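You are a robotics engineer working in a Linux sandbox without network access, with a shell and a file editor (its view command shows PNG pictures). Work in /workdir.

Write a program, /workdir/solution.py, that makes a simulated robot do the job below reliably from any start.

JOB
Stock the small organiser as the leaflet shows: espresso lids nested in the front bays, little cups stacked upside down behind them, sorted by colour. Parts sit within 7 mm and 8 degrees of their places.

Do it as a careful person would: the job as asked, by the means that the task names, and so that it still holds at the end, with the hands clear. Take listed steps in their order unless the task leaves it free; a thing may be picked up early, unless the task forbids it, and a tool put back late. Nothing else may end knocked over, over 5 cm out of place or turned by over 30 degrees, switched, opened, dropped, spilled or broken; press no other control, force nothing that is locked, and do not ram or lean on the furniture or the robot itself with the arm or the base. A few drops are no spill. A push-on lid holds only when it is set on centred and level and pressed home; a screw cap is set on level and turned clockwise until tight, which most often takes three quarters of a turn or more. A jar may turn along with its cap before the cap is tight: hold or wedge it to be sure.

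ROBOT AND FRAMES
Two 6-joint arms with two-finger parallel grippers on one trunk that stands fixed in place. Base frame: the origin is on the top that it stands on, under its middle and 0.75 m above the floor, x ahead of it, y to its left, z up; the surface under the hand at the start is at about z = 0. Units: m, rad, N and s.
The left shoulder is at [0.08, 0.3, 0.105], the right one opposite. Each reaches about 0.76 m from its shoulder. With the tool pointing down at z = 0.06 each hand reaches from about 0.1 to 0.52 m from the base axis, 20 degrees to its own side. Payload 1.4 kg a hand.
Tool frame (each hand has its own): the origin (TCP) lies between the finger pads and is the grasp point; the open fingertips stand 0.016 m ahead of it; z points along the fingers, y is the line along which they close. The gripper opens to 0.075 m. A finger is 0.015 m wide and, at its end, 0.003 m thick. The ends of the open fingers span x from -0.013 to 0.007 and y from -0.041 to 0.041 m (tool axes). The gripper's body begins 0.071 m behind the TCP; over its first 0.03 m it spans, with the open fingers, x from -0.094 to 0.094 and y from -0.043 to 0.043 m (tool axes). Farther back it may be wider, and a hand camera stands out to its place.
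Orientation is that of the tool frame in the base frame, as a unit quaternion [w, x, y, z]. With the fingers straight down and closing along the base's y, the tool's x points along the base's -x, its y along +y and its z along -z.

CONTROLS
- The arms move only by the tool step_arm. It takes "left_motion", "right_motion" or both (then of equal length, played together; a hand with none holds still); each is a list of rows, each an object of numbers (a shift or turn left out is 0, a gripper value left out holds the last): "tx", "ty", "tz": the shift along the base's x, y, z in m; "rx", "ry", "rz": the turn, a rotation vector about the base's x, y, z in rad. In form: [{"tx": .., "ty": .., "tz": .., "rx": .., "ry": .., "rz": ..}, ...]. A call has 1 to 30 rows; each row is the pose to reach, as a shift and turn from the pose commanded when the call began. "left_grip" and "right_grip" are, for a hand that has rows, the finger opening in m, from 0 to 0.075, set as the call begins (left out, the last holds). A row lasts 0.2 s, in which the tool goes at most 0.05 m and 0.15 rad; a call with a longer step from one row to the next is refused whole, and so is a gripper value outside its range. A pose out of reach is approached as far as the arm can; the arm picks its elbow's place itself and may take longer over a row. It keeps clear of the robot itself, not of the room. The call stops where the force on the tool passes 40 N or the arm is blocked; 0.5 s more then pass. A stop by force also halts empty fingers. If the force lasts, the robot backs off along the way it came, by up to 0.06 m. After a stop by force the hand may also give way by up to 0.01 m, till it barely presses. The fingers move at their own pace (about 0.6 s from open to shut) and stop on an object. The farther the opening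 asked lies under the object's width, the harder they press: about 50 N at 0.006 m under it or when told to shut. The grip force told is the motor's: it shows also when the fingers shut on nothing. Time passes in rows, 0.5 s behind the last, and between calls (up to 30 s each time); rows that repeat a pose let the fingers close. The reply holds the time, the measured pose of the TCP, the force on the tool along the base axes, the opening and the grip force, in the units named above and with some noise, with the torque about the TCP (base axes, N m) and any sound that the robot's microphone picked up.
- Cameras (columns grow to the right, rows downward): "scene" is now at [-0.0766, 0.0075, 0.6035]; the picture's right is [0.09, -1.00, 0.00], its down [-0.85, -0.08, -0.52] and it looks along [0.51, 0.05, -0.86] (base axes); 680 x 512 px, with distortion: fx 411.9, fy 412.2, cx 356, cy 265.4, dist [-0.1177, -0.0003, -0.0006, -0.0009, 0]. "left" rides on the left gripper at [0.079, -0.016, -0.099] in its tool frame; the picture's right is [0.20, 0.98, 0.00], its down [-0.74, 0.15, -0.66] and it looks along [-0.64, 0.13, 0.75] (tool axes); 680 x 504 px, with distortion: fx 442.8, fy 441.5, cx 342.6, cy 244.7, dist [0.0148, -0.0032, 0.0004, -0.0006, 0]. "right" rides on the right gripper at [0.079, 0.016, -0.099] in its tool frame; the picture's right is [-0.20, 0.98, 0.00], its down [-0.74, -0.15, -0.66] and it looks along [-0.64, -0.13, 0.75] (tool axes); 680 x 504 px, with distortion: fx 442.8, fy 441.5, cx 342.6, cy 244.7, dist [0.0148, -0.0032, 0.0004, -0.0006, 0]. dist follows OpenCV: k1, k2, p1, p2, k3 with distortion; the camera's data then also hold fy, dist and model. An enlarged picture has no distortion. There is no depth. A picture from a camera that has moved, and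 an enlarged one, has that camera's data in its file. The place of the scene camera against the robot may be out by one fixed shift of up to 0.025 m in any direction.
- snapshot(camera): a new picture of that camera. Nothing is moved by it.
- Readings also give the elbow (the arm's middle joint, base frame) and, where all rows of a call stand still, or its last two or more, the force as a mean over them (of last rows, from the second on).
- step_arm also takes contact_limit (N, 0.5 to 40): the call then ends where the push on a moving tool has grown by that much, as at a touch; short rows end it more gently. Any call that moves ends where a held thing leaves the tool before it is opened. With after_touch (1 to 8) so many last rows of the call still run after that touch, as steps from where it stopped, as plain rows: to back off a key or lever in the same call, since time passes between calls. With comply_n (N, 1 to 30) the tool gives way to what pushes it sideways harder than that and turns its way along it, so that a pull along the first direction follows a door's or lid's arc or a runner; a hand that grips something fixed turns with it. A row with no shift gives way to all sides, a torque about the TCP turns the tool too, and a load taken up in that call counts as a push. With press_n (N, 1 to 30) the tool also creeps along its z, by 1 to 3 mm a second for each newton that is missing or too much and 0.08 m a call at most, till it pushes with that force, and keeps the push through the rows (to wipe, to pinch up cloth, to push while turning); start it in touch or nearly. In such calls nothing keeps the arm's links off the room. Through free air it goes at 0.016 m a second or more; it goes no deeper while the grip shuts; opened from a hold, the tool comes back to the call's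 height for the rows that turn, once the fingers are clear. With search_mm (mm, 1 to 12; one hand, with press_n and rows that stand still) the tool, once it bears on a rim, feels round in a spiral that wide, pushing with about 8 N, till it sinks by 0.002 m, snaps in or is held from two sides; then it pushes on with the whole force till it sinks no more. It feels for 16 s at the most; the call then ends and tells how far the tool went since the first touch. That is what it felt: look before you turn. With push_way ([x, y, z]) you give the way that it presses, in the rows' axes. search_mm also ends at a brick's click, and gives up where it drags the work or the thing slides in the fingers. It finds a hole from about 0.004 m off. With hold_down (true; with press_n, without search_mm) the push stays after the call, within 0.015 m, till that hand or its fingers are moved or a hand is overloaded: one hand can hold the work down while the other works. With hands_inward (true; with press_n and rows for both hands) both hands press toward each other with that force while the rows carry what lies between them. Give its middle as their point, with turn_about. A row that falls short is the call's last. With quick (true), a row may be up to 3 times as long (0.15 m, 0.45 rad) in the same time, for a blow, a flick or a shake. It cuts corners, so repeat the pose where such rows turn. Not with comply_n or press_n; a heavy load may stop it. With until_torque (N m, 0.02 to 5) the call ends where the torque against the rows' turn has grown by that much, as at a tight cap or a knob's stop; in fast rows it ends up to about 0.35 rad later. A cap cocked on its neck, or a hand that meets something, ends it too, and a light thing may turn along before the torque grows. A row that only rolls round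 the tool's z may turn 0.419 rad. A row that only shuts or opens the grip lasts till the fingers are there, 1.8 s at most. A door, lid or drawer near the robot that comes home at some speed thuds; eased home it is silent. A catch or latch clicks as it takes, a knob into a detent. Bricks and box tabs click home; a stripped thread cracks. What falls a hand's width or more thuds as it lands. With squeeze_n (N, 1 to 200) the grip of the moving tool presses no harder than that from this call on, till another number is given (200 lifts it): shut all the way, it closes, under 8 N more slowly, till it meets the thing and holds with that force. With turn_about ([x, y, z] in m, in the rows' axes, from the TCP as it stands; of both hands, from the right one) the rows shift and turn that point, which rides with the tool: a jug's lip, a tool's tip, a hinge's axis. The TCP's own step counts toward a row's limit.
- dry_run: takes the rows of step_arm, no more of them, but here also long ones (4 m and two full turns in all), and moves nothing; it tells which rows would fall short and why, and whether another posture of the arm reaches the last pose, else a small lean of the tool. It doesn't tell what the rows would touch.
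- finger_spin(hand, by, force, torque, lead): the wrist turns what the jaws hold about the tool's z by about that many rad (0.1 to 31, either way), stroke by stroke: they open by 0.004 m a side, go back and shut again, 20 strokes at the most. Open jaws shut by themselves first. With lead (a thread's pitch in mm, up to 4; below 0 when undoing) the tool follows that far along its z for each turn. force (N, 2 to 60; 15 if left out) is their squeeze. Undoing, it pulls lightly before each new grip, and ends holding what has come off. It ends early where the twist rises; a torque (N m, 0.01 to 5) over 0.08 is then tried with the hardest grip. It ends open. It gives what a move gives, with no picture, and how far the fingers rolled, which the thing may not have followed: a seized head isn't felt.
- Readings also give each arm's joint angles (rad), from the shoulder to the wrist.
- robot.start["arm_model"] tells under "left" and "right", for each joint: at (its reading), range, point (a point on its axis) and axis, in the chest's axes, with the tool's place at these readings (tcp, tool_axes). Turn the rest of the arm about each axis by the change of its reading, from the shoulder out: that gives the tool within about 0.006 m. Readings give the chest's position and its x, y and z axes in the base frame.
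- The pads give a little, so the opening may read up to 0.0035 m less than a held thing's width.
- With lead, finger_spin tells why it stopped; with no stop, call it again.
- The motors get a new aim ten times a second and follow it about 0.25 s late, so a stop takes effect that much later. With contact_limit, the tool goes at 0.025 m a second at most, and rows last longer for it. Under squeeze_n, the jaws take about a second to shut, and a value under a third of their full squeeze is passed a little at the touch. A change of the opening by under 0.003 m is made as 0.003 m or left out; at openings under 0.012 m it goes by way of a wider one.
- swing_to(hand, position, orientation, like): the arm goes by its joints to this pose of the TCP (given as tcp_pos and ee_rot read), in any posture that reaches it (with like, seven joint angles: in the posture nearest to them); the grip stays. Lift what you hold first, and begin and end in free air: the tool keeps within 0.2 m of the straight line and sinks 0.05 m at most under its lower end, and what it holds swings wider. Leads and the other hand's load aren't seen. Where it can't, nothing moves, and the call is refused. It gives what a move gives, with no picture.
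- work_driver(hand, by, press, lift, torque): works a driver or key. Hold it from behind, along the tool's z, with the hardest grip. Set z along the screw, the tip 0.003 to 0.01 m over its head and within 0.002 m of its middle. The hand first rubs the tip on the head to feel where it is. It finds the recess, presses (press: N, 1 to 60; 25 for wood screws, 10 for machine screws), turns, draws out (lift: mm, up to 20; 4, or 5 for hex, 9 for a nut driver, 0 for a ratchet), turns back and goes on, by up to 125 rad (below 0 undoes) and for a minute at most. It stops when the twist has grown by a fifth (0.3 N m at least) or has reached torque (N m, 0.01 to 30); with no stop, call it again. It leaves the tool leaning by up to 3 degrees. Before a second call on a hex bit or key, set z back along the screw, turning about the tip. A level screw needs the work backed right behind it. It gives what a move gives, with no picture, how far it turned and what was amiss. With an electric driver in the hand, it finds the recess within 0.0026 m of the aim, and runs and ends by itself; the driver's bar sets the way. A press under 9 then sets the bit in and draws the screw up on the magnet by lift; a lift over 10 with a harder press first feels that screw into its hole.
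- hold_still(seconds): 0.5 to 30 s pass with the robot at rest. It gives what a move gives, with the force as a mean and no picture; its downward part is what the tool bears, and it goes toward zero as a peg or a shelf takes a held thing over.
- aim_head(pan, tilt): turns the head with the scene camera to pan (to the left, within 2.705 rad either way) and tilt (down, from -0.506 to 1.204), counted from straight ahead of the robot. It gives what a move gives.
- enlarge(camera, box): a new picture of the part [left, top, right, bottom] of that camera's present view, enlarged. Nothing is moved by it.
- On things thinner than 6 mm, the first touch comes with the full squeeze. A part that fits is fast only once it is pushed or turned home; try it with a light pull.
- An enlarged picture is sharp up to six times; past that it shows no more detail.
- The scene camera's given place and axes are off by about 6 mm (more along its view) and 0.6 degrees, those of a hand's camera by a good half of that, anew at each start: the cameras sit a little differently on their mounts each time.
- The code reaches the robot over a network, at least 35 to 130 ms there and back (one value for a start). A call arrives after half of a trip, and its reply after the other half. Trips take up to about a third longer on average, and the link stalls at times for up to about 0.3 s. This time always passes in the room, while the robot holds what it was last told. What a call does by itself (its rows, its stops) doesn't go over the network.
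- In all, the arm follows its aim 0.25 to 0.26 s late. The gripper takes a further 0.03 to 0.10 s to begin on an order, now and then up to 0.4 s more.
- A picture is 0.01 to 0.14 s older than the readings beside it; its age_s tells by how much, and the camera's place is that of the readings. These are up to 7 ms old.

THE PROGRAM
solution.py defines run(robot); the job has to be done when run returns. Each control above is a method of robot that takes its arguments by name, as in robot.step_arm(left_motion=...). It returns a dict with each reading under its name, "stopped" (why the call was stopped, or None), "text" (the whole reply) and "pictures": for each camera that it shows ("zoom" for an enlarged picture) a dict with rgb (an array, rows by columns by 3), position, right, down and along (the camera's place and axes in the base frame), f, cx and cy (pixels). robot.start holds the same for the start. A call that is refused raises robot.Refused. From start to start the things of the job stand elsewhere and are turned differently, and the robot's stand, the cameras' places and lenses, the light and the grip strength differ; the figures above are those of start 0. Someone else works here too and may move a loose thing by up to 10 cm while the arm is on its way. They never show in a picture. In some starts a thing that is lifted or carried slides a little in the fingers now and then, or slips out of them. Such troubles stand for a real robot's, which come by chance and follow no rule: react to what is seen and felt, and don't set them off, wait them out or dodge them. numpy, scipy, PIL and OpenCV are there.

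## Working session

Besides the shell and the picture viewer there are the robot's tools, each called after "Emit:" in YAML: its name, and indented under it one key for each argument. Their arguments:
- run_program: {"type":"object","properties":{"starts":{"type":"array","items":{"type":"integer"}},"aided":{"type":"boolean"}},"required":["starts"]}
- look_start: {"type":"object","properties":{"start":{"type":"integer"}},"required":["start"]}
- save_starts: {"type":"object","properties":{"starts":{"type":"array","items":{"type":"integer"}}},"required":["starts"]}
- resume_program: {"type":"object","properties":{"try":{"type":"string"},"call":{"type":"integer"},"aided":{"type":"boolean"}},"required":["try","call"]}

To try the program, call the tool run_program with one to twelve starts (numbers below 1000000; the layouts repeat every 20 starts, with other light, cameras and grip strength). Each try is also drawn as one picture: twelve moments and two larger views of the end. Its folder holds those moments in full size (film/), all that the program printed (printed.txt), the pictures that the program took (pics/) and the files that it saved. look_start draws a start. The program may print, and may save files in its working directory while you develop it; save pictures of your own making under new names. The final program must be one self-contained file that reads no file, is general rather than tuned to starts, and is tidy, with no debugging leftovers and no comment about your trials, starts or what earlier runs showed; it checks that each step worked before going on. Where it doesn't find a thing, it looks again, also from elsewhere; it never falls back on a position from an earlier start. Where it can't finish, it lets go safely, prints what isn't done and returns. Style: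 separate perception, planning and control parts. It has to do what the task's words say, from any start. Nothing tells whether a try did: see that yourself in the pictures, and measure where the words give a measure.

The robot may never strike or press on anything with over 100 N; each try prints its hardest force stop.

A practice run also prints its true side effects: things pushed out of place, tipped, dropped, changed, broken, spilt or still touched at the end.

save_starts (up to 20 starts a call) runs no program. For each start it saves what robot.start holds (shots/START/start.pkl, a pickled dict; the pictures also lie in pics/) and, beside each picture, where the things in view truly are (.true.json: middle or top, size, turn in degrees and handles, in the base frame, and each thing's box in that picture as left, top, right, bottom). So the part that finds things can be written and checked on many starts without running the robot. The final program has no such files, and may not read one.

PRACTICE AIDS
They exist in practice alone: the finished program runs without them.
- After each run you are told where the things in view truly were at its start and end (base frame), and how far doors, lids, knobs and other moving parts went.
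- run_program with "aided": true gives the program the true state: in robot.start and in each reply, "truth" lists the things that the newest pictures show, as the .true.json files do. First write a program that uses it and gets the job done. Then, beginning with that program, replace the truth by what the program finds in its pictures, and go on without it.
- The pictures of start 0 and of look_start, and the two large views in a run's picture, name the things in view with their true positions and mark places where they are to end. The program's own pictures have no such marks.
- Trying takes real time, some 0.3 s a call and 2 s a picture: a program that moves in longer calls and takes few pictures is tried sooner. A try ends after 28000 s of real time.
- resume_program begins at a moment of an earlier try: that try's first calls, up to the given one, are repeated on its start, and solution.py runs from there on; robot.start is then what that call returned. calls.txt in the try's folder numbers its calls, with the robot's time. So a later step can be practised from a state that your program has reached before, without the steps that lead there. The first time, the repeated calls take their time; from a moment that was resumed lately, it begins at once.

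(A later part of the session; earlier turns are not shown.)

```bash
cd /workdir && cat src/d_parts* src/e_survey*
```

```text
# =============================================================================
# Perception: colours and marks of the parts
# =============================================================================

def colours_at(view, pose, points, normals=None):
    """The colours at a grid of points of a thing, and where the view really shows them."""
    points = apply(pose, points)
    pixels = view.project(points)
    shown = view.shows(pixels)
    if normals is not None:
        sight = view.eye - points
        facing = (sight * (normals @ pose[:3, :3].T)).sum(-1) / np.linalg.norm(sight, axis=-1)
        shown &= facing > 0.25
    return view.read(pixels, view.rgb), shown


def cone_grid(shape, angles, heights):
    """Points and normals on the slanted wall, a row for each height."""
    radii = np.interp(heights, (shape.rim_height, shape.height), (shape.cone_radius, shape.top_radius))
    slope = (shape.cone_radius - shape.top_radius) / (shape.height - shape.rim_height)
    points = np.array([ring(r, z, angles) for r, z in zip(radii, heights)])
    return points, np.broadcast_to(ring(1, slope, angles) / np.hypot(1, slope), points.shape)


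def colour_of(view, shape, pose):
    """'white', 'black' or 'brown', judged against the table round the part."""
    angles = np.linspace(0, 2 * np.pi, 48, endpoint=False)
    own, own_shown = colours_at(view, pose, *cone_grid(shape, angles, shape.height * np.linspace(0.45, 0.85, 5)))
    around, around_shown = colours_at(view, pose, np.array([ring(r, 0, angles) for r in (0.042, 0.048, 0.054)]))
    if own_shown.sum() < 10 or around_shown.sum() < 10:
        return None
    own, around = np.median(own[own_shown], 0) + 3, around[around_shown] + 3
    table = np.median(around[around.sum(1) >= np.percentile(around.sum(1), 60)], 0)
    relative = own / table
    if shape is CUP:
        return "brown" if relative[0] > 1.6 * relative[2] else "white" if relative.mean() > 0.28 else None
    return "white" if relative.mean() > 0.36 else "black"


def peak_of(scores, period):
    """The angle of the best of evenly spaced scores, its score, and the best score well away from it."""
    best, count = int(np.argmax(scores)), len(scores)
    apart = np.abs(wrap((np.arange(count) - best) * period / count, period)) > 25 * DEG
    return best * period / count, scores[best], scores[apart].max()


def sip_hole_turn(view, pose):
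    """The turn about a lid's axis that brings its sip hole onto its -x axis, or None.

    The hole shows whatever is behind it, so it is told by its oval edge. Edges are complex numbers of doubled angle.
    """
    angles, radii = np.arange(360) * DEG, np.arange(15.0, 24.1, 0.5) * MM
    colours, shown = colours_at(view, pose, np.array([ring(r, LID.height, angles + np.pi) for r in radii]))
    level = ndimage.gaussian_filter(np.log(colours + 12), (0.7, 1.0, 0), mode=("nearest", "wrap", "nearest"))
    slope = (np.roll(level, -1, 1) - np.roll(level, 1, 1)) / (2 * DEG * SIP_HOLE_AT)
    slope = MM * (slope + 1j * np.gradient(level, radii, axis=0))
    edges = shown * (slope ** 2).mean(2) / ((np.abs(slope) ** 2).mean(2) + 0.08 ** 2)
    half_length, half_width = SIP_HOLE_HALF_SIZE
    along, scores = wrap(angles)[None] * SIP_HOLE_AT / half_length, []
    for centre in SIP_HOLE_AT + np.linspace(-0.8, 0.8, 5) * MM:
        outward = (radii[:, None] - centre) / half_width
        size, normal = np.hypot(along, outward), along / half_length + 1j * outward / half_width + 1e-6
        weight = (size > 0.5) * np.exp(-0.5 * ((size - 1) * size / np.abs(normal) / (0.35 * MM)) ** 2)
        oval = weight * (normal / np.abs(normal)) ** 2 / weight.sum()
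        scores.append(slide(edges.real, oval.real) + slide(edges.imag, oval.imag))
    angle, best, rival = peak_of(np.max(scores, 0), 2 * np.pi)
    return angle if best > 0.45 and best > 1.4 * rival else None


def slide(values, pattern):
    """The sum of values under a pattern, for each circular shift of the pattern along the rows."""
    spectrum = np.fft.rfft(values.astype(float), axis=1) * np.fft.rfft(pattern.astype(float), axis=1).conj()
    return np.fft.irfft(spectrum.sum(0), values.shape[1])


def print_turn(view, pose, colour):
    """The turn about a cup's axis that brings its print where the leaflet has it, or None."""
    heights = np.arange(4.0, 58.0) * MM
    colours, shown = colours_at(view, pose, *cone_grid(CUP, np.arange(360) * DEG, heights))
    level = np.log(colours + 8)
    patch, sprig = np.zeros((2, len(heights), 360), np.uint8)
    for half in (0, 180):
        cv2.rectangle(patch, (CUP_PATCH[0] + half, CUP_PATCH[1] - 4), (CUP_PATCH[2] + half, CUP_PATCH[3] - 4), 1, -1)
        for leaf in CUP_SPRIG:
            cv2.fillPoly(sprig, [np.array(leaf) + (half, -4)], 1)

    def detail(image):
        weight = shown.astype(float)
        near, far = (ndimage.gaussian_filter(image * weight, s, mode=("nearest", "wrap")) / np.maximum(
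            ndimage.gaussian_filter(weight, s, mode=("nearest", "wrap")), 1e-3) for s in ((0.7, 1.2), (5, 8)))
        return (near - far) * weight

    scores, power, energy = 0, 0, 0
    for image, pattern in ((level[..., 2] - level[..., 0], patch * (0.8 if colour == "white" else 0.6)),
                           (-level.mean(2), sprig * (1.0 if colour == "white" else 0.6))):
        near, far = (ndimage.gaussian_filter(pattern, s, mode=("nearest", "wrap")) for s in ((0.7, 1.2), (5, 8)))
        seen = detail(image)
        scores, power = scores + slide(seen, near - far), power + slide(shown, (near - far) ** 2)
        energy += (seen ** 2).sum()
    angle, best, rival = peak_of((scores / np.sqrt((power + 5) * (energy + 1e-6)))[:180], np.pi)
    return angle if best > 0.15 and best > 2 * rival else None


def mark_turn(view, shape, pose, colour):
    """The turn about the part's axis that makes yaw 0 the leaflet's; None if its mark can't be seen."""
    angle = sip_hole_turn(view, pose) if shape is LID else print_turn(view, pose, colour)
    return None if angle is None else wrap(angle, shape.period)


# =============================================================================
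# Perception: the whole table in the scene camera
# =============================================================================

GRID_PITCH = 4 * MM
GRID_ORIGIN = np.array([-0.1, -0.64])
GRID = GRID_ORIGIN + GRID_PITCH * np.stack(np.meshgrid(np.arange(210), np.arange(320), indexing="ij"), -1)
TALLEST = 0.15


@dataclass(eq=False)
class Part:
    shape: RoundShape
    colour: str
    pose: np.ndarray        # its yaw is that of the part's mark, unless it has fallen
    fallen: bool = False    # it lies in some other way than standing on the table or on a stack

    @property
    def place(self):
        return self.pose[:3, 3]

    def deviation(self, pose):
        """How far it lies from this pose, in shares of what the job allows."""
        relative = inverse(pose) @ self.pose
        angle = max(abs(wrap(yaw_of(relative), self.shape.period)), angle_between(relative[:3, 2], UP))
        return max(np.linalg.norm(relative[:3, 3]) / ALLOWED_SHIFT, angle / ALLOWED_TURN)

    def __str__(self):
        return f"{self.colour} {self.shape.name} at ({self.place[0]:.3f}, {self.place[1]:.3f})"


def flat_shifts(xs, ys, z=0.0):
    return np.stack(np.meshgrid(xs, ys, [z], indexing="ij"), -1).reshape(-1, 3)


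def at_height(view, point, height):
    """Where the line of sight through the point has this height."""
    return view.eye + (point - view.eye) * (view.eye[2] - height) / (view.eye[2] - point[2])


def find_organiser(view):
    """The organiser anywhere before the robot, in a picture of the whole table."""
    starts = []
    for x, y, yaw in itertools.product((0.27, 0.41), (-0.2, 0.0, 0.2), np.arange(-30, 31, 5) * DEG):
        shifts = flat_shifts(np.arange(-0.07, 0.07, 0.005), np.arange(-0.1, 0.1, 0.005))
        scores = score_shifts(view, ORGANISER, upright((x, y, 0), yaw), shifts, 2.5)
        starts.append((scores.max(), upright((x, y, 0) + shifts[scores.argmax()], yaw)))
    starts.sort(key=lambda start: -start[0])
    spread = belief(0.02, 0.7 * DEG, yaw=5 * DEG)
    return max((fit_outline(view, ORGANISER, pose, spread) for _, pose in starts[:6]), key=lambda fit: fit.merit)


def find_fixture(view, shape, known):
    """The pose of a large thing that stands square to the table, or None. It is first looked for where it was."""
    spread = belief(0.01, 0.3 * DEG, yaw=3 * DEG, height=1 * MM)
    if known is not None:
        fit = fit_outline(view, shape, known, spread)
        if fit.merit > 0.5:
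            return fit.pose
    shifts, fits = flat_shifts(np.arange(0.3, 0.68, 0.004), np.arange(-0.3, 0.3, 0.004)), []
    for pose in (make_pose((0, y, 0)) for y in (-0.3, 0.3)):
        best = shifts[score_shifts(view, shape, pose, shifts, 2.5).argmax()]
        fits.append(fit_outline(view, shape, shifted(pose, best), spread))
    fit = max(fits, key=lambda fit: fit.merit)
    return fit.pose if fit.merit > 0.45 else known


def round_things(view):
    """Whatever looks like a lid or a cup standing on the table, the likeliest first: (shape, fit)."""
    tile, steps = 0.08, np.arange(-0.04, 0.04, 0.0025)
    xs, ys = 0.08 + tile * np.arange(8), -0.48 + tile * np.arange(13)
    shifts, spread, found = flat_shifts(steps, steps), belief(0.005, 0.3 * DEG, height=0.002), []
    for shape in (LID, CUP):
        scores = np.block([[score_shifts(view, shape, make_pose((x, y, 0)), shifts, 1, 50).reshape(len(steps), -1)
                            for y in ys] for x in xs])
        peaks = np.argwhere((scores >= ndimage.maximum_filter(scores, 9)) & (scores > 0.15))
        for i, j in sorted(peaks, key=lambda peak: -scores[tuple(peak)])[:30]:
            pose = make_pose((xs[0] + steps[0] + 0.0025 * i, ys[0] + steps[0] + 0.0025 * j, 0))
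            fit = fit_outline(view, shape, pose, spread, widths=(1.5, 1.0, 0.8))
            if fit.seen > 0.5 and fit.merit > 0.36:
                found.append((shape, fit))
    return sorted(found, key=lambda item: -item[1].merit)


def changed_spots(before, now):
    """The points of the table before which the picture has changed over a part's width, the likeliest first."""
    floor = np.dstack([GRID, np.zeros(GRID.shape[:2])])
    old, new = (view.read(view.project(floor), np.log(view.smooth + 20)) for view in (before, now))
    shown = now.shows(now.project(floor)) & (np.abs(GRID[..., 1]) < 0.46)
    change = np.abs(new - old - np.median((new - old)[shown], 0)).mean(2) * shown
    change = ndimage.gaussian_filter(np.minimum(change, 0.12), 4)
    peaks = (change >= ndimage.maximum_filter(change, 15)) & (change > 0.045)
    return floor[peaks][np.argsort(-change[peaks])]


def find_anyhow(view, shape, spot, levels):
    """The best fit of a part that lies in any way before this spot, with its lowest point near one of the levels."""
    middle, steps, starts = shape.height / 2 * UP, np.arange(-0.033, 0.034, 0.003), []
    shifts = flat_shifts(steps, steps)
    for index, tilt in enumerate(np.arccos(np.linspace(1, -1, 200))):
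        rotation = turn(index * 137.5 * DEG * UP) @ turn((0, tilt, 0))
        for height in np.add(levels, ((middle - shape.hull()) @ rotation[2]).max()):
            pose = make_pose(at_height(view, spot, height) - rotation @ middle, rotation)
            scores = score_shifts(view, shape, pose, shifts, 4, 60)
            starts.append((scores.max(), shifted(pose, shifts[scores.argmax()])))
    starts.sort(key=lambda start: -start[0])
    spread = belief(10 * MM, 10 * DEG, height=15 * MM)
    return max((fit_outline(view, shape, pose, spread) for _, pose in starts[:50]), key=lambda fit: fit.merit)


def measure_in_bay(view, part, anyhow=False):
    """The part as the view shows it near its pose, or None. With anyhow it may lie anywhere in the bay."""
    shape, reach = part.shape, 25 * MM if anyhow else 10 * MM
    crown, tilt = CrownShape(shape), 2 * DEG if shape is LID else 1 * DEG
    slants = np.vstack([np.zeros(3), ring(14 * DEG, 0, np.arange(6) * np.pi / 3)])
    level = search_outline(view, crown, part.pose, belief(0.4 * reach, tilt, height=1 * MM), reach)
    aslant = search_outline(view, crown, part.pose, belief(0.6 * reach, 8 * DEG, height=3 * MM), reach,
                            turns=slants, tries=8)
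    fit = aslant if aslant.support > level.support + 0.09 else level
    angle = mark_turn(view, shape, fit.pose, part.colour) if fit.support > 0.48 else None
    log('bay', fit=fit, err=difference(fit.pose, part.pose), mark=angle, part=str(part), anyhow=anyhow)  #DEV
    if fit.support <= 0.48 or anyhow and angle is None:
        return None
    pose = spun(fit.pose, angle or 0.0)
    if angle_between(pose[:3, 2], UP) < 7 * DEG:
        pose = upright(apply(pose, shape.height * UP) - shape.height * UP, yaw_of(pose))
    return Part(shape, part.colour, pose)


def clutter_heights(view, organiser, known):
    """How high something unknown may stand on each grid cell, where the view shows no table, mat or known hull."""
    level = np.log(cv2.GaussianBlur(view.rgb, (0, 0), 1.5) + 6)
    sample = view.project(apply(organiser, flat_shifts(np.linspace(-0.18, -0.11, 8), np.linspace(-0.1, 0.1, 12))))
    relative = level - np.median(view.read(sample[None], level)[0], 0)
    slope = np.hypot(*np.gradient(level.mean(2)))
    table = (relative.mean(2) > -1.0) & (relative[..., 0] - relative[..., 2] < 0.3) & (slope < 0.035)
    mat = (relative[..., 0] - relative[..., 1] > 0.3) & (relative[..., 0] > -1.8)
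    labels, count = ndimage.label(ndimage.binary_opening(table, np.ones((3, 3))))
    large = np.flatnonzero(np.bincount(labels.ravel(), minlength=count + 1) > 2500)
    bare = np.isin(labels, large[large > 0]) | ndimage.binary_opening(mat, np.ones((3, 3)))
    for hull in known:
        bare |= view.silhouette(hull, 5)
    taken = ndimage.binary_opening(~bare, np.ones((8, 8))).astype(np.float32)
    heights, standing = np.zeros(GRID.shape[:2]), np.ones(GRID.shape[:2], bool)
    for z in np.arange(0, TALLEST + 0.001, 0.01):
        standing &= view.read(view.project(np.dstack([GRID, np.full(GRID.shape[:2], z)])), taken) > 0.5
        heights[standing] = z
    return heights


class Table:
    """What is known of the things on the table."""

    def __init__(self):
        self.organiser = None
        self.fixtures = {BOARD: None, BIG_ORGANISER: None}
        self.loose = []      # parts that are not known to be in their places, be they in a bay
        self.fallen = []
        self.carried = []
        self.stocked = {bay: [] for bay in LEAFLET}
        self.clutter = None

    def lacking(self, bay):
        return bay.count - len(self.stocked[bay])

    def lost(self):
        """The bays for which too few parts are known."""
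        return [bay for bay in LEAFLET if len(bay.own(self.loose + self.fallen + self.carried)) < self.lacking(bay)]

    def next_seat(self, bay):
        return self.organiser @ bay.seat(len(self.stocked[bay]))

    def next_aim(self, bay):
        """The next seat, but near enough to the stack as it stands for a part to drop into place."""
        seat, stack = self.next_seat(bay), self.stocked[bay]
        aside = (stack[-1].place - seat[:3, 3]) * (1, 1, 0) if stack else np.zeros(3)
        return shifted(seat, aside * (1 - bay.shape.play / max(np.linalg.norm(aside), bay.shape.play)))

    def bay_at(self, place):
        local = apply(inverse(self.organiser), place) * (1, 1, 0)
        if ORGANISER.distance(local) > 0:
            return None
        return min(LEAFLET, key=lambda bay: np.linalg.norm((local - bay.floor)[:2]))

    def loose_in(self, bay):
        """The loose parts in this bay; with None, those outside the organiser."""
        return [part for part in self.loose if self.bay_at(part.place) is bay]

    def in_bays(self, bays=LEAFLET):
        return [part for bay in bays if bay is not None for part in self.stocked[bay] + self.loose_in(bay)]

    def parts(self):
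        return self.loose_in(None) + self.in_bays() + self.fallen

    def move_organiser(self, pose):
        for part in self.in_bays():
            part.pose = pose @ inverse(self.organiser) @ part.pose
        self.organiser = pose

    def things(self, without=()):
        """The shape and pose of the known things, the organiser and some parts aside."""
        fixtures = [(shape, pose) for shape, pose in self.fixtures.items() if pose is not None]
        return fixtures + [(part.shape, part.pose) for part in self.parts() if part not in without]

    def hulls(self):
        hulls = [apply(pose, shape.hull()) for shape, pose in [(ORGANISER, self.organiser), *self.things()]]
        big = self.fixtures[BIG_ORGANISER]
        return hulls if big is None else hulls + [apply(big, hull) for hull in BIG_ORGANISER.cup_hulls()]

    def hulls_before(self, part, eye):
        """The hulls of the things that may hide the part from this eye."""
        probes = np.array([part.place, part.place + 0.01 * (eye - part.place) * (1, 1, 0)]) + 5 * MM * UP
        hulls, others = [], self.things([part, *self.in_bays([self.bay_at(part.place)])])
        for shape, pose in [(ORGANISER, self.organiser), *others]:
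            here, nearer = shape.distance(apply(inverse(pose), probes))
            if 0 < nearer < here:
                hulls.append(apply(pose, shape.hull()))
        return hulls

    def is_free(self, place):
        """Whether a part that isn't known yet could stand here, outside the organiser."""
        outside = np.abs(apply(inverse(self.organiser), place)[:2]) - (ORGANISER.half_depth, ORGANISER.half_width)
        apart = [np.linalg.norm(part.place - place) for part in self.loose + self.fallen]
        return outside.max() > 0.02 and min(apart, default=1.0) > 0.052

    def knows(self, shape, pose):
        """Whether a known part lies about like this."""
        return any(part.shape is shape and np.linalg.norm((part.place - pose[:3, 3]) * (1, 1, 0.5)) < 12 * MM
                   and angle_between(part.pose[:3, 2], pose[:3, 2]) < 25 * DEG for part in self.parts())


class Surveyor:
    """Keeps the table up to date with the scene camera. The arms must be out of its sight."""
    AIMS = ((0.0, 0.95), (-0.45, 0.95), (0.45, 0.95), (0.0, 1.2))

    def __init__(self, robot, table):
        self.robot, self.table = robot, table
        self.aim = None
        self.before = None    # the last picture of the table in which no part was amiss
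        self.lift, self.twist = 0.0, np.eye(3)    # by which the camera's given pose is put right

    def _view(self, picture):
        view = View(picture)
        view.pose = make_pose(view.eye + self.lift * UP, view.pose[:3, :3] @ self.twist)
        return view

    def wide(self, aim):
        if aim != self.aim:
            self.robot.aim_head(pan=aim[0], tilt=aim[1])
            self.aim = aim
        return self._view(self.robot.snapshot(camera="scene")["pictures"]["scene"])

    def enlarged(self, wide, points):
        """A new, enlarged picture of where these points lie in the wide view."""
        pixels, whole = wide.project(points), np.array([wide.width, wide.height])
        size = whole * np.clip(((np.ptp(pixels, axis=0) + 24) / whole).max(), 1 / 5, 1)
        corner = np.clip((pixels.min(0) + pixels.max(0) - size) / 2, 0, whole - size)
        box = [int(value) for value in (*corner, *(corner + size))]
        return self._view(self.robot.enlarge(camera="scene", box=box)["pictures"]["zoom"])

    def survey(self):
        """Returns whether the organiser was found."""
        for aim in self.AIMS:
            wide = self.wide(aim)
            if self._track_organiser(wide):
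                break
        else:
            return False
        if aim != self.AIMS[0]:
            wide = self.wide(self.AIMS[0])
        self._look_over(wide)
        return True

    def _look_over(self, wide):
        table, close = self.table, self._close_up(wide)
        table.fixtures = {shape: find_fixture(wide, shape, pose) for shape, pose in table.fixtures.items()}
        inside = [measure_in_bay(close, part) for bay in LEAFLET for part in table.loose_in(bay)]
        table.loose = [part for part in table.loose_in(None) if self._still_there(wide, part)] + list(filter(None, inside))
        table.fallen = []
        if table.lost() and self.before is not None:
            for spot in changed_spots(self.before, wide)[:6]:
                self._look_for_fallen(wide, spot)
        self._discover(self._cover(wide))
        for aim in self.AIMS[1:]:
            if table.lost():
                self._discover(self._cover(self.wide(aim)))
        for bay in LEAFLET:
            if not table.loose_in(bay) and not table.fallen:
                self._check_stack(close, bay)
        if not table.lost() and not table.fallen:
            self.before = wide
        table.clutter = clutter_heights(wide, table.organiser, table.hulls())

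    def _cover(self, view):
        view.cover(apply(self.table.organiser, ORGANISER.hull()), 2)
        for part in self.table.in_bays():
            view.cover(apply(part.pose, part.shape.hull()), 3)
        return view

    def _track_organiser(self, wide):
        known = self.table.organiser
        if known is not None:
            fit = fit_outline(wide, ORGANISER, known, belief(4 * MM, 0.05 * DEG, yaw=2 * DEG, height=0.2 * MM))
            step = difference(fit.pose, known)
            if fit.merit > 0.4 and np.linalg.norm(step[:3]) < 2 * MM and abs(step[5]) < 1 * DEG:
                return True
        fit = find_organiser(wide)
        if fit.merit < 0.35:
            return False
        close = self.enlarged(wide, apply(fit.pose, ORGANISER.hull()))
        tilt = 0.7 * DEG if known is None else 0.1 * DEG
        fit = search_outline(close, ORGANISER, upright(fit.pose[:3, 3], yaw_of(fit.pose)),
                             belief(0.015, tilt, yaw=2 * DEG), 6 * MM, 8 * MM)
        if fit.merit < 0.4:
            return False
        if known is None:
            level = upright((0, 0, 0), yaw_of(fit.pose))[:3, :3] @ fit.pose[:3, :3].T
            place = close.eye + level @ (fit.pose[:3, 3] - close.eye)
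            self.lift, self.twist = -place[2], close.pose[:3, :3].T @ level @ close.pose[:3, :3]
            wide.pose = make_pose(wide.eye + self.lift * UP, wide.pose[:3, :3] @ self.twist)
            self.table.organiser = upright(place * (1, 1, 0), yaw_of(fit.pose))
        else:
            self.table.move_organiser(upright(at_height(close, fit.pose[:3, 3], 0), yaw_of(fit.pose)))
        return True

    def _close_up(self, wide):
        """An enlarged view of the bays, with its pose set so that it shows the organiser where the table has it."""
        organiser = self.table.organiser
        box = np.vstack([ORGANISER.hull(), *(apply(bay.seat(bay.count - 1), bay.shape.hull()) for bay in LEAFLET)])
        close = self.enlarged(wide, apply(organiser, box))
        fit = search_outline(close, ORGANISER, organiser, belief(3 * MM, 0.05 * DEG, 1.5 * DEG, 0.2 * MM), 4 * MM)
        log('insp', fit=fit, err=difference(fit.pose, organiser))  #DEV
        close.pose = organiser @ inverse(fit.pose) @ close.pose
        return close

    def _check_stack(self, close, bay):
        """If the stack's top is not as it was, a lost part has fallen on it, or else it counts as loose again."""
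        table, stack = self.table, self.table.stocked[bay]
        top = measure_in_bay(close, stack[-1]) if stack else None
        if top: log('top', bay=str(bay), dev=round(top.deviation(stack[-1].pose), 2))  #DEV
        if top and np.linalg.norm(top.place - stack[-1].place) < 1.2 * MM and top.deviation(stack[-1].pose) < 0.5:
            return
        for kind in table.lost():
            if kind.shape is bay.shape or not stack:
                fallen = measure_in_bay(close, Part(kind.shape, kind.colour, table.next_seat(bay)), anyhow=True)
                if fallen:
                    table.loose.append(fallen)
                    return
        if stack:
            stack.pop()
            table.loose += [top] if top else []

    def _still_there(self, wide, part):
        fit = fit_outline(wide, part.shape, part.pose, belief(3 * MM, 0.3 * DEG, height=1 * MM), widths=(1.5, 1.0, 0.8))
        return fit.merit > 0.36 and np.linalg.norm(fit.pose[:3, 3] - part.place) < 4 * MM

    def _look_for_fallen(self, wide, spot):
        """Adds the lost part that lies before this spot of the table, unless it just stands there."""
        table = self.table
        if not table.lost():
            return
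        close = self.enlarged(wide, at_height(wide, spot, 0.02) + ring(0.075, 0, np.arange(8) * np.pi / 4))
        levels = [0.0] + [z for z in (0.04, 0.08) if ORGANISER.distance(
            apply(inverse(table.organiser), at_height(wide, spot, z + 0.01))) < 0.04]
        shape, fit = max(((shape, find_anyhow(close, shape, spot, levels)) for shape in (LID, CUP)),
                         key=lambda item: item[1].merit)
        pose, hull = fit.pose, apply(fit.pose, shape.hull())
        lowest = hull[hull[:, 2].argmin()]
        on_table = lowest[2] < 12 * MM and table.bay_at(lowest) is None
        log('fallen', fit=fit, shape=shape.name, spot=spot.round(3), at=apply(pose, shape.height / 2 * UP).round(3), tilt=round(np.arccos(pose[2, 2]) / DEG), low=round(lowest[2] / MM))  #DEV
        if on_table:
            pose = shifted(pose, at_height(close, lowest, 0) - lowest)
        kinds = [bay for bay in table.lost() if bay.shape is shape]
        stands = on_table and angle_between(pose[:3, 2], UP) < 7 * DEG
        if kinds and fit.merit > 0.5 and lowest[2] > -20 * MM and not stands and not table.knows(shape, pose):
            table.fallen.append(Part(shape, kinds[0].colour, pose, fallen=True))

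    def _discover(self, wide):
        """Adds the parts that the wide view hints at and an enlarged one bears out."""
        hints = [(shape, fit.pose) for shape, fit in round_things(wide)] if self.table.lost() else []
        for _ in range(8):
            hints = [hint for hint in hints if self.table.is_free(hint[1][:3, 3])]
            if not hints or not self.table.lost():
                return
            near = [np.linalg.norm(pose[:3, 3] - hints[0][1][:3, 3]) < 0.15 for _, pose in hints]
            group = list(itertools.compress(hints, near))
            hints = list(itertools.compress(hints, np.logical_not(near)))
            close = self.enlarged(wide, np.vstack([apply(pose, shape.hull()) for shape, pose in group]))
            spread = belief(5 * MM, 0.3 * DEG, height=3 * MM)
            fits = [(shape, search_outline(close, shape, pose, spread, 6 * MM, tries=2)) for shape, pose in group]
            for shape, fit in sorted(fits, key=lambda item: -item[1].merit):
                self._admit(close, shape, fit)

    def _admit(self, view, shape, fit):
        place, colour = at_height(view, fit.pose[:3, 3], 0), colour_of(view, shape, fit.pose)
        if fit.merit > 0.42 and colour and self.table.is_free(place):
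            angle = mark_turn(view, shape, fit.pose, colour)
            if angle is not None or fit.merit > 0.6:
                yaw = yaw_of(fit.pose) + (angle or 0.0)
                self.table.loose.append(Part(shape, colour, upright(place, yaw)))
```

```bash
cd /workdir && cat src/f_arm* src/g_planner*
```

```text
# =============================================================================
# Planning: the arm's kinematics, and how far its readings are out
# =============================================================================

def tool_pose(position, yaw, lean):
    """Fingers down and closing level, their tips leaning by lean toward the heading yaw."""
    return make_pose(position, turn(yaw * UP) @ turn((0, -lean, 0)) @ np.diag([-1.0, 1.0, -1.0]))


def all_moved(poses, steps):
    result = poses.copy()
    result[:, :3, 3] += steps[:, :3]
    result[:, :3, :3] = Rotation.from_rotvec(steps[:, 3:]).as_matrix() @ poses[:, :3, :3]
    return result


def all_shifted(poses, shifts):
    result = poses.copy()
    result[..., :3, 3] += shifts
    return result


def shortfall(value, wanted, unit):
    return (np.maximum(wanted - value, 0) / unit) ** 2


class ArmModel:
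    """Tells joints from tool poses, and learns from pictures where the tool truly is for a reading.

    The error is taken to come from offsets and sag of the joints and from a shift of the whole arm against
    the table as the scene camera has it. All methods take stacks of poses or joint angles.
    """
    SPREADS = np.r_[np.array([1.5, 1.5, 2, 3, 3, 3]) * DEG, np.array([3, 3, 15, 15]) * DEG,
                    np.full(3, 15 * MM), np.full(3, 0.6 * DEG)]
    SCATTER = belief(3 * MM, 0.6 * DEG)
    ELBOW = 2    # the joint that reads 0 with the arm stretched out

    def __init__(self, model, chest):
        self.used = np.flatnonzero(np.any(model["axis"], axis=1))
        self.rest, self.limits, axes, points = (np.array(model[key])[self.used]
                                                for key in ("at", "range", "axis", "point"))
        self.axes, self.points = axes / np.linalg.norm(axes, axis=1, keepdims=True), points + chest
        self.tool = make_pose(np.add(model["tcp"], chest),
                              Rotation.from_matrix(np.transpose(model["tool_axes"])).as_matrix())
        self.foot = self.points[0, :2]
        self.side = np.sign(self.foot[1])
        self.errors, self.spread = np.zeros(len(self.SPREADS)), np.diag(self.SPREADS ** 2)
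        # The arm is parked out of the scene camera's sight, and comes to the work by way of its gate.
        self.gate, self.parking = (tool_pose(np.r_[self.foot, 0] + ring(0.19, 0.15, np.array([heading]))[0],
                                             heading, 10 * DEG) for heading in self.side * np.array([-45, 70]) * DEG)

    def forget(self, share=1.0):
        """Trusts what has been learnt less by this share."""
        self.errors *= 1 - share
        self.spread += share * (np.diag(self.SPREADS ** 2) - self.spread)

    @property
    def shift(self):
        """Of the whole arm along the table."""
        return self.errors[10:12]

    def heading(self, position):
        return np.arctan2(position[..., 1] - self.foot[1], position[..., 0] - self.foot[0])

    def forward(self, joints):
        """Tool poses as they would be read, and their Jacobians."""
        poses, axes, points = np.tile(np.eye(4), (len(joints), 1, 1)), [], []
        for axis, point, angles in zip(self.axes, self.points, (joints - self.rest).T):
            axes.append(poses[:, :3, :3] @ axis)
            points.append(poses[:, :3, :3] @ point + poses[:, :3, 3])
            link = np.tile(np.eye(4), (len(joints), 1, 1))
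            link[:, :3, :3] = Rotation.from_rotvec(np.outer(angles, axis)).as_matrix()
            link[:, :3, 3] = point - link[:, :3, :3] @ point
            poses = poses @ link
        poses, axes, points = poses @ self.tool, np.stack(axes, 2), np.stack(points, 2)
        return poses, np.concatenate([np.cross(axes, poses[:, :3, 3:] - points, axis=1), axes], 1)

    def _effects(self, joints):
        """How each of the errors moves the tool."""
        poses, jacobians = self.forward(joints)
        to_weight = apply(poses, (-0.03, 0, -0.1)) - poses[:, :3, 3]
        levers = jacobians[:, 2] + np.cross(jacobians[:, 3:], to_weight[:, :, None], axis=1)[:, 2]
        whole = np.tile(np.eye(6), (len(joints), 1, 1))
        whole[:, :3, 3:] = np.cross(np.eye(3)[None], (poses[:, :3, 3] - self.points[0])[:, :, None], axis=1)
        return np.concatenate([jacobians, (jacobians * levers[:, None])[:, :, 1:5], whole], 2)

    def true_pose(self, reading, joints):
        return moved(reading, self._effects(joints[None])[0] @ self.errors)

    def doubt(self, joints):
        """The covariance of the true pose."""
        effects = self._effects(joints[None])[0]
        return effects @ self.spread @ effects.T + self.SCATTER

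    def learn(self, joints, step, spread):
        """Takes in that the tool lay by step (with covariance spread) from where it was believed to be."""
        effects = self._effects(joints[None])[0]
        gain = self.spread @ effects.T @ np.linalg.inv(self.doubt(joints) + spread)
        self.errors += gain @ step
        self.spread -= gain @ effects @ self.spread

    def solve(self, goals, margin=0.0):
        """For true tool poses: the poses to be read there, the joints, and whether the arm gets there."""
        joints = np.tile(self.rest, (len(goals), 1))
        heading = self.heading(apply(goals, (-0.044, 0, -0.165)))
        roll = wrap(np.arctan2(-goals[:, 0, 1], goals[:, 1, 1]) - heading)
        joints[:, 0], joints[:, 5] = heading * np.sign(self.axes[0, 2]), roll * np.sign(self.axes[5, 2])
        weights, readings = np.array([1, 1, 1, 0.2, 0.2, 0.2]), goals
        for count in range(13):
            joints = np.clip(joints, self.limits[:, 0] + margin, self.limits[:, 1] - margin)
            if count in (5, 9):
                readings = all_moved(goals, -self._effects(joints) @ self.errors)
            poses, jacobians = self.forward(joints)
            turns = Rotation.from_matrix(readings[:, :3, :3] @ poses[:, :3, :3].transpose(0, 2, 1)).as_rotvec()
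            lacking, jacobians = np.c_[readings[:, :3, 3] - poses[:, :3, 3], turns] * weights, jacobians * weights[:, None]
            transposed = jacobians.transpose(0, 2, 1)
            steps = np.linalg.solve(transposed @ jacobians + 1e-4 * np.eye(6), transposed @ lacking[..., None])[..., 0]
            joints = joints + steps / np.maximum(np.abs(steps).max(1, keepdims=True) / 0.5, 1)
        return readings, joints, np.linalg.norm(lacking, axis=1) < 1 * MM

    def crowding(self, readings, points):
        """How much too near these points of the tool come to the arm's own foot, the other arm's and the mast.

        Of the points for the camera, only those on the side where this hand has it count.
        """
        points = apply(readings, points[(points[:, 0] < 40 * MM) | (self.side * points[:, 1] <= 0)])
        plan, over_shoulder = points[..., :2], np.maximum(points[..., 2] - 0.14, 0)
        own = np.hypot(np.linalg.norm(plan - self.foot, axis=2), 0.6 * over_shoulder).min(1)
        other, mast = (np.linalg.norm(plan - post, axis=2).min(1) for post in (self.foot * (1, -1), 0))
        return shortfall(own, 72 * MM, 4 * MM) + shortfall(other, 155 * MM, 10 * MM) + shortfall(mast, 50 * MM, 5 * MM)

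    def way(self, start, end, count):
        """True poses from start to end that turn the joints evenly and climb evenly."""
        joints = self.solve(np.array([start, end]))[1]
        joints = np.linspace(joints[0], joints[1], count)
        poses = all_moved(self.forward(joints)[0], self._effects(joints) @ self.errors)
        poses[:, 2, 3] = np.linspace(start[2, 3], end[2, 3], count)
        poses[0], poses[-1] = start, end
        return poses


# =============================================================================
# Planning: room for the gripper, grasps and routes
# =============================================================================

OPEN = 75 * MM
YAWS = np.arange(72) * 5 * DEG
HOVER = 25 * MM
FINGERTIP = np.array([(6, 0, 16), (-6, 0, 16)]) * MM
EXTRA_LEAN = 0.12    # of the tool, as a share of the tilt of the part that it rolls upright
STANDOFF = make_pose((22 * MM, 0, -75 * MM))    # from a grasp to where the hand's camera first looks


@dataclass(frozen=True)
class Handling:
    """How a shape is held. Both shapes give, so the fingers are set to an opening and not to a force."""
    tip_height: float    # of the fingertips over the part's foot
    axis_at: float       # where the part's axis crosses the fingers, along the tool's z
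    width: float         # of the part where it is held
    opened: float        # the opening with which the fingers come to it
    opened_in_bay: float
    closing: tuple       # the openings to which they then go in turn
    drop: float          # how far over its seat on another part it is let go
    leans: dict          # of the tool, in degrees, and what speaks against each
    waist: float         # the height on its axis at which a fallen one is pinched


HANDLING = {LID: Handling(0.0, 16 * MM, 64.5 * MM, OPEN, 68.5 * MM, (62 * MM,), 1.5 * MM,
                          {-30: 3.0, -20: 2.5, -10: 2.0, 0: 1.0, 10: 0.5, 17: 0.0, 24: 0.2, 31: 1.2, 38: 2.5}, 2 * MM),
            CUP: Handling(36 * MM, 10 * MM, 50.6 * MM, 65 * MM, 62 * MM, (53.5 * MM, 48.3 * MM), 8 * MM,
                          {0: 1.0, 10: 0.4, 17: 0.0, 24: 0.2, 31: 0.8, 38: 1.5, 45: 2.5}, 43 * MM)}


def waist_of(shape, pose):
    return apply(pose, HANDLING[shape].waist * UP)


def grasp_pose(shape, yaw, lean):
    """The tool in the frame of the part that it holds."""
    tool, handling = tool_pose((0, 0, 0), yaw, lean), HANDLING[shape]
    lowest = apply(tool, FINGERTIP)[:, 2].min()
    on_axis = apply(tool, (7.5 * MM * lean if shape is LID else 0.0, 0, handling.axis_at))
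    return shifted(tool, np.r_[-on_axis[:2], handling.tip_height - lowest])


GRASPS = {shape: np.array([[grasp_pose(shape, yaw, lean * DEG) for lean in handling.leans] for yaw in YAWS])
          for shape, handling in HANDLING.items()}


def rolling(shape, in_hand, pose, grasp):
    """Tool poses that bear down on a part's rim and roll the part over it, till it stands at pose in this grasp.

    The part turns between the fingers. While it is high, the tool leans farther so as to leave it less to turn.
    """
    tool, waist = pose @ grasp, waist_of(shape, in_hand)
    axis = (tool @ in_hand)[:3, 2]
    hinge = np.cross(UP, axis) / (np.linalg.norm(axis[:2]) + 1e-9)
    edge = pose[:3, 3] + shape.radius * np.cross(hinge, UP)
    poses = []
    for tilt in np.linspace(angle_between(UP, axis) / (1 + EXTRA_LEAN), 0, 12):
        rotation = turn(-EXTRA_LEAN * tilt * hinge) @ tool[:3, :3]
        place = edge + turn(tilt * hinge) @ (waist_of(shape, pose) - edge) - rotation @ waist - 4 * MM * UP
        poses.append(make_pose(place, rotation))
    tips = apply(np.array(poses), FINGERTIP)[..., 2].min(1)
    return all_shifted(np.array(poses), np.outer(np.maximum(3 * MM - tips, 0), UP))


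def gripper_points(gap):
    """Points on the wedge-shaped fingers, the gripper's body, the wrist and the camera, in the tool frame."""
    points = []
    for z in (16, 11, 6, 0, -6, -12, -18, -24, -30, -36, -43, -49, -58, -71):
        far, pad = np.interp(z, (-49, -45, -36, 0, 16), (-97, -78, -58, -21, -6)), gap / 2 / MM
        outer = pad + min(2.6 + 0.29 * (16 - z), 24)
        points += itertools.product(np.linspace(far, 7, 2 + int(-far / 22)), (-outer, -pad, pad, outer), (z,))
    points += itertools.product(np.linspace(-94, 7, 6), np.linspace(-43, 43, 5), (-71, -100))
    points += [(x, y, z) for x, z in ((94, -97), (102, -120), (62, -116), (30, -110)) for y in (-34, 0, 34)]
    points += [p for r, z in ((32, -130), (50, -165), (60, -200))
               for p in ring(r, z, np.arange(8) * np.pi / 4) + (-44, 0, 0)]
    return np.array(points) * MM


class Room:
    """Tells how far points are from what stands on the table."""
    LAYER, LAYERS = 0.01, 30
    POST_RADIUS = 0.045

    def __init__(self, table, posts):
        self.table, self.posts = table, posts
        floor = np.dstack([GRID, np.zeros(GRID.shape[:2])])
        heights = np.where(table.clutter >= TALLEST, self.LAYER * self.LAYERS, table.clutter)
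        heights[self._to_organiser(floor) < 25 * MM] = 0
        if table.fixtures[BIG_ORGANISER] is not None:
            heights[BIG_ORGANISER.distance(apply(inverse(table.fixtures[BIG_ORGANISER]), floor)) < 60 * MM] = 0
        for part in table.loose + table.fallen:
            heights[np.linalg.norm(GRID - part.place[:2], axis=2) < part.shape.radius + 8 * MM] = 0
        self.field = np.ones((self.LAYERS, *heights.shape))
        for layer in range(1, self.LAYERS):
            taken = heights >= (layer - 0.5) * self.LAYER
            across = cv2.distanceTransform(np.uint8(~taken), cv2.DIST_L2, 5)
            across -= cv2.distanceTransform(np.uint8(taken), cv2.DIST_L2, 5)
            self.field[layer] = np.minimum(across * GRID_PITCH, np.maximum(self.field[layer - 1], 0) + self.LAYER)
        self.field[0] = self.field[1]

    def _to_organiser(self, points, bay=None):
        """The organiser counts as solid but for the given bay."""
        local = apply(inverse(self.table.organiser), points)
        if bay is None:
            return ORGANISER.distance(local)
        return np.maximum(ORGANISER.distance(local), (BAY_HALF_SIZE - np.abs(local - bay.floor)[..., :2]).min(-1))

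    def to_known(self, points, without=(), bay=None):
        """The least distance of each set of points from known things, but for some parts and the hollow of a bay."""
        distances = [self._to_organiser(points, bay)]
        distances += [np.linalg.norm(points[..., :2] - post, axis=-1) - self.POST_RADIUS for post in self.posts]
        box = points.min((0, 1)), points.max((0, 1))
        for shape, pose in self.table.things(without):
            if shape not in HANDLING or np.linalg.norm(np.clip(pose[:3, 3], *box) - pose[:3, 3]) < 0.1:
                distances.append(shape.distance(apply(inverse(pose), points)))
        return np.min(distances, axis=(0, -1))

    def to_clutter(self, points):
        """The same for unknown things; less than 0 inside them."""
        cells = np.concatenate([points[..., 2:] / self.LAYER, (points[..., :2] - GRID_ORIGIN) / GRID_PITCH], -1)
        return ndimage.map_coordinates(self.field, np.moveaxis(cells, -1, 0), order=1, mode="nearest").min(-1)


@dataclass
class Site:
    """The pose of a part where it is taken or set down."""
    pose: np.ndarray
    bay: Bay = None
    hover: float = HOVER    # from this far above, the hand goes straight down
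    clear: float = HOVER    # this far above, a held part passes over everything near
    middle: np.ndarray = None    # of the organiser

    def opening(self, shape):
        """Of the fingers, as they come to a part here or leave it."""
        return HANDLING[shape].opened if self.bay is None else HANDLING[shape].opened_in_bay

    def look_from(self, tools):
        """For tool poses at the site, those from which the hand's camera looks at it first."""
        if self.bay is None:
            return tools @ STANDOFF
        back = np.cross(UP, tools[..., :3, 1])
        beyond = np.maximum(back @ (self.middle - self.pose[:3, 3]), 0)
        return all_shifted(tools, back * (beyond[..., None] + 30 * MM) + self.clear * UP)


@dataclass
class Move:
    hand: str
    part: Part
    grasp: np.ndarray    # the tool in the part's frame
    target: Site         # None where that is settled once the part is in the hand
    cost: float


class Planner:
    """Chooses the next move. A part that no one grasp brings into its bay turned right is set down between two."""
    REGRASP_COST = 3.0

    def __init__(self, table, models, failures):
        self.table, self.models, self.failures = table, models, failures
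        feet = [model.foot + model.shift for model in models.values()]
        self.room = Room(table, [*feet, np.mean(feet, axis=0) - (0.06, 0)])

    def site_at(self, pose):
        bay = self.table.bay_at(pose[:3, 3])
        if bay is None:
            return Site(pose)
        walls = ORGANISER.height if bay.floor[0] > 0 else ORGANISER.cross_height
        tops = [part.place[2] + part.shape.height for part in self.table.stocked[bay]]
        others = [part.place[2] + part.shape.height for part in self.table.in_bays() if part.shape is bay.shape]
        hover = max(max([walls, *tops]) + 7 * MM, pose[2, 3] + HOVER)
        clear = max([hover, *others]) + 15 * MM
        return Site(pose, bay, hover - pose[2, 3], clear - pose[2, 3], self.table.organiser[:3, 3])

    def site_of(self, part):
        return self.site_at(make_pose(waist_of(part.shape, part.pose) - 8 * MM * UP) if part.fallen else part.pose)

    def _costs(self, shape, site, part=None, every=1):
        """What speaks against each grasp at this site: hands x yaws x leans, infinite where it can't be done.

        Where only every so many yaws are worked out, those between count as their worse neighbour.
        """
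        tools = site.pose @ GRASPS[shape][::every].reshape(-1, 4, 4)
        costs = np.zeros(len(tools))
        if site.bay is not None:
            # Leaning far over, or facing the robot, the hand's camera would see too little of the organiser.
            costs += shortfall(-tools[:, 2, 2], np.cos(25 * DEG), 0.03)
            costs[tools[:, :3, 1] @ self.table.organiser[:3, 1] < -0.2] = np.inf
        costs = self._with_access(costs, shape, site, tools, [part, *self.table.in_bays([site.bay])], [site.bay])
        costs = costs.reshape(len(HANDS), len(YAWS) // every, -1) + list(HANDLING[shape].leans.values())
        costs = np.repeat(costs, every, axis=1)
        return np.maximum(costs, np.roll(costs, 1 - every, axis=1))

    def _with_access(self, costs, shape, site, tools, without, bays):
        """For each hand, the costs plus those of getting to these tool poses. Each finger may enter one of the bays."""
        looks, points = site.look_from(tools), gripper_points(site.opening(shape))
        low, high = apply(tools, points), apply(looks, points)
        room = np.min([np.max([self.room.to_known(low[:, side * points[:, 1] >= 0], without, bay) for bay in bays], 0)
                       for side in (-1, 1)], 0)
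        costs = costs + shortfall(room, 12 * MM, 6 * MM if site.bay else 4 * MM) + shortfall(room, 3 * MM, 1.5 * MM)
        costs += shortfall(self.room.to_known(high, without, site.bay), 15 * MM, 6 * MM)
        costs += sum(shortfall(self.room.to_clutter(p), 18 * MM, 8 * MM) for p in (low, high))
        costs[room < -2 * MM] = np.inf
        poses = np.array([tools, looks, all_shifted(tools, site.clear * UP)])
        costs = np.array([costs + self._strain(self.models[hand], poses, points, np.isfinite(costs)) for hand in HANDS])
        for hand, failed in self.failures:
            shift = np.linalg.norm(tools[:, :3, 3] - failed[:3, 3], axis=1)
            angle = np.linalg.norm(tools[:, :3, :3] - failed[:3, :3], axis=(1, 2)) / np.sqrt(2)
            costs[HANDS.index(hand)] += 4 * np.exp(-(shift / 0.03) ** 2 - (angle / (20 * DEG)) ** 2)
        return costs

    @staticmethod
    def _strain(model, poses, points, wanted):
        """How far the wrist is twisted, and how near the arm comes to the robot and to the ends of its reach.

        poses holds three for each grasp: at the site, where the camera looks first, and clear above the site.
        """
        strain, poses = np.full(len(wanted), np.inf), poses[:, wanted]
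        if wanted.any() and np.linalg.norm(poses[0, 0, :2, 3] - model.foot) < 0.7:
            poses[2] = all_shifted(poses[2], ring(12 * MM, 0, model.heading(poses[2, :, :3, 3])))
            readings, joints, reached = model.solve(poses.reshape(-1, 4, 4), margin=0.06)
            spare = np.minimum(joints - model.limits[:, 0], model.limits[:, 1] - joints)
            costs = shortfall(spare, 0.25, 0.2).sum(1) + shortfall(joints[:, model.ELBOW], 0.8, 0.12)
            costs += 0.3 * ((joints - model.rest)[:, 4:] ** 2).sum(1) + model.crowding(readings, points)
            costs += shortfall(0.42, np.linalg.norm(readings[:, :2, 3] - model.foot, axis=1), 0.08)
            strain[wanted] = np.where(reached, costs, np.inf).reshape(3, -1).max(0)
        return strain

    def _stages(self, shape, roomy=False):
        """Free places on the table, well apart, where a part could be set down: their poses and grasp costs."""
        places = flat_shifts(np.arange(0.13, 0.36, 0.02), np.arange(-0.3, 0.31, 0.02))
        points = places[:, None] + np.vstack([ring(r, 10 * MM, np.arange(12) * np.pi / 6) for r in (0, 33 * MM)])
        room = np.minimum(self.room.to_known(points), self.room.to_clutter(points))
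        spots = []
        for index in np.argsort(-np.minimum(room, 50 * MM) + 0.05 * np.abs(places[:, 1])):
            if room[index] > 15 * MM and all(np.linalg.norm(places[index] - places[spot]) > 0.065 for spot in spots):
                spots.append(index)
        cramped = roomy * shortfall(room, 45 * MM, 10 * MM)
        return [(make_pose(places[spot]), self._costs(shape, Site(make_pose(places[spot])), every=3) + cramped[spot])
                for spot in spots[:7]]

    def next_move(self, bay, held=None):
        """The cheapest move toward one more part in the bay, or None. held is the move whose part is in the hand."""
        seat, shape, in_the_way = self.table.next_aim(bay), bay.shape, self.table.loose_in(bay)
        if held is None:
            tidying = self._best(self._taking_up(part) for part in self.table.fallen)
            if tidying is not None:
                return tidying
            parts = bay.own(in_the_way or self.table.loose)
            picks = {part: self._costs(shape, self.site_of(part), part) for part in parts}
        elif in_the_way or held.part.fallen or not bay.own([held.part]):
            return self.setting_down(held)
        else:
            picks = {held.part: self._only(held)}
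        puts = self._costs(shape, self.site_at(seat))
        turned = np.roll(puts, -round(shape.period / YAWS[1]), axis=1)
        moves = [self._cheapest(part, costs + put, self.site_at(spun(seat, angle)))
                 for part, costs in picks.items() for put, angle in ((puts, 0.0), (turned, shape.period))]
        puts, stages = np.minimum(puts, turned), []
        for part, costs in sorted(picks.items(), key=lambda item: item[1].min()):
            if costs.min() + puts.min() + self.REGRASP_COST < min(move.cost for move in moves):
                stages = stages or self._stages(shape)
                on_the_spot = [(part.pose, costs)] if held is None and not self.table.bay_at(part.place) else []
                moves += [self._by_way_of(part, costs, stage, puts) for stage in stages + on_the_spot]
        return self._best(moves)

    def setting_down(self, held):
        """The cheapest move that just frees the hand, or None."""
        stages = self._stages(held.part.shape, roomy=held.part.fallen)
        return self._best(self._by_way_of(held.part, self._only(held), stage) for stage in stages)

    def _taking_up(self, part):
        """The cheapest grasp from any side of a fallen part after which it can be rolled upright on a stage."""
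        shape, site, handling = part.shape, self.site_of(part), HANDLING[part.shape]
        yaws, leans = (grid.ravel() for grid in np.meshgrid(YAWS[::2], wrap(YAWS)))
        pinch = make_pose((0, 0, -10 * MM))
        tools = part.pose @ np.array([tool_pose(handling.waist * UP, *angles) @ pinch for angles in zip(yaws, leans)])
        # What the part lies on is no higher than its lowest point.
        points = gripper_points(site.opening(shape))
        heights = apply(tools, points)[..., 2] - 0.05 * (FINGERTIP[0, 2] - points[:, 2])
        lifts = np.maximum(apply(part.pose, shape.hull())[:, 2].min() - heights.min(1), 0)
        usable = (lifts < 7 * MM) & (np.abs(tools[:, 2, 1]) < 0.45) & (tools[:, 2, 2] < -0.55)
        tools, leans, lifts = all_shifted(tools, np.outer(lifts, UP))[usable], leans[usable], lifts[usable]
        to_roll = np.abs(wrap(leans[:, None] - np.array(list(handling.leans)) * DEG))
        uphill = to_roll.min(1) / (1 + EXTRA_LEAN) - np.arctan2(shape.radius, handling.waist)
        costs = (to_roll.min(1) / (60 * DEG)) ** 2 + shortfall(0, uphill, 10 * DEG)
        costs += (lifts / (4 * MM)) ** 2 + (tools[:, 2, 1] / 0.2) ** 2 + tools[:, 2, 0] ** 2
        costs = self._with_access(np.where(uphill < 35 * DEG, costs, np.inf), shape, site, tools, [part], LEAFLET)
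        onward = [there.min(1)[:, to_roll.argmin(1)] for _, there in self._stages(shape, roomy=True)]
        costs += np.min(onward, axis=0, initial=np.inf)
        hand, index = np.unravel_index(np.argmin(costs), costs.shape)
        return Move(HANDS[hand], part, inverse(part.pose) @ tools[index], None, costs.min())

    @staticmethod
    def _best(moves):
        return min((move for move in moves if np.isfinite(move.cost)), key=lambda move: move.cost, default=None)

    @staticmethod
    def _only(held):
        """Costs that allow no grasp but the one that is most like that in use, above all in its line of closing."""
        apart = ((GRASPS[held.part.shape] - held.grasp)[..., :3, :3] ** 2 * (1, 10, 1)).sum((2, 3))
        return np.where((np.array(HANDS) == held.hand)[:, None, None] & (apart == apart.min()), 0.0, np.inf)

    @staticmethod
    def _cheapest(part, costs, target):
        hand, yaw, lean = np.unravel_index(np.argmin(costs), costs.shape)
        return Move(HANDS[hand], part, GRASPS[part.shape][yaw, lean], target, costs.min())

    def _by_way_of(self, part, picks, stage, puts=None):
        """The first of two moves, with the part set down on the stage at the turn that suits both best."""
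        pose, there = stage
        there = np.array([np.roll(there, -index, axis=1) for index in range(len(YAWS))])
        onward = np.zeros(len(YAWS)) if puts is None else (there + puts).min((1, 2, 3))
        onward = ndimage.maximum_filter1d(onward, 3, mode="wrap") + self.REGRASP_COST
        best = np.argmin((there + picks).min((1, 2, 3)) + onward)
        return self._cheapest(part, there[best] + picks + onward[best], Site(spun(pose, YAWS[best])))

    def route(self, hand, start, end, points):
        """Tool poses from start to end, as straight and as low as leaves room round these points of the tool."""
        model, routes = self.models[hand], []
        bow = np.outer(np.sin(np.linspace(0, np.pi, 16)), (1, 0, 0))
        for height in np.arange(min(start[2, 3], end[2, 3]), max(start[2, 3], end[2, 3], 0.2) + 0.01, 0.015):
            straight = model.way(self._raised(model, start, height), self._raised(model, end, height), len(bow))
            straight[:, :3, 3] = np.linspace(straight[0, :3, 3], straight[-1, :3, 3], len(bow))
            for bulge in (0.0, 0.04, 0.08):
                way = all_shifted(straight, bulge * bow)
                swept, crowding = apply(way, points), model.crowding(model.solve(way)[0], points).sum()
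                cost = shortfall(self.room.to_known(swept), 20 * MM, 8 * MM).sum() + crowding
                cost += shortfall(self.room.to_clutter(swept), 20 * MM, 20 * MM).sum() + (height + bulge) / 0.03
                routes.append((cost, [*way, end]))
                if crowding == 0:
                    break
        return min(routes, key=lambda route: route[0])[1]

    @staticmethod
    def _raised(model, pose, height):
        """The pose lifted to this height, and drawn back toward the arm's gate as far as the arm needs for that."""
        if height <= pose[2, 3]:
            return pose
        back = np.outer(np.linspace(0, 0.3, 7), (model.gate[:3, 3] - pose[:3, 3]) * (1, 1, 0))
        poses = all_shifted(np.tile(pose, (len(back), 1, 1)), back + (height - pose[2, 3]) * UP)
        reached = model.solve(poses, margin=0.03)[2]
        return poses[np.argmax(reached)] if reached.any() else pose
```

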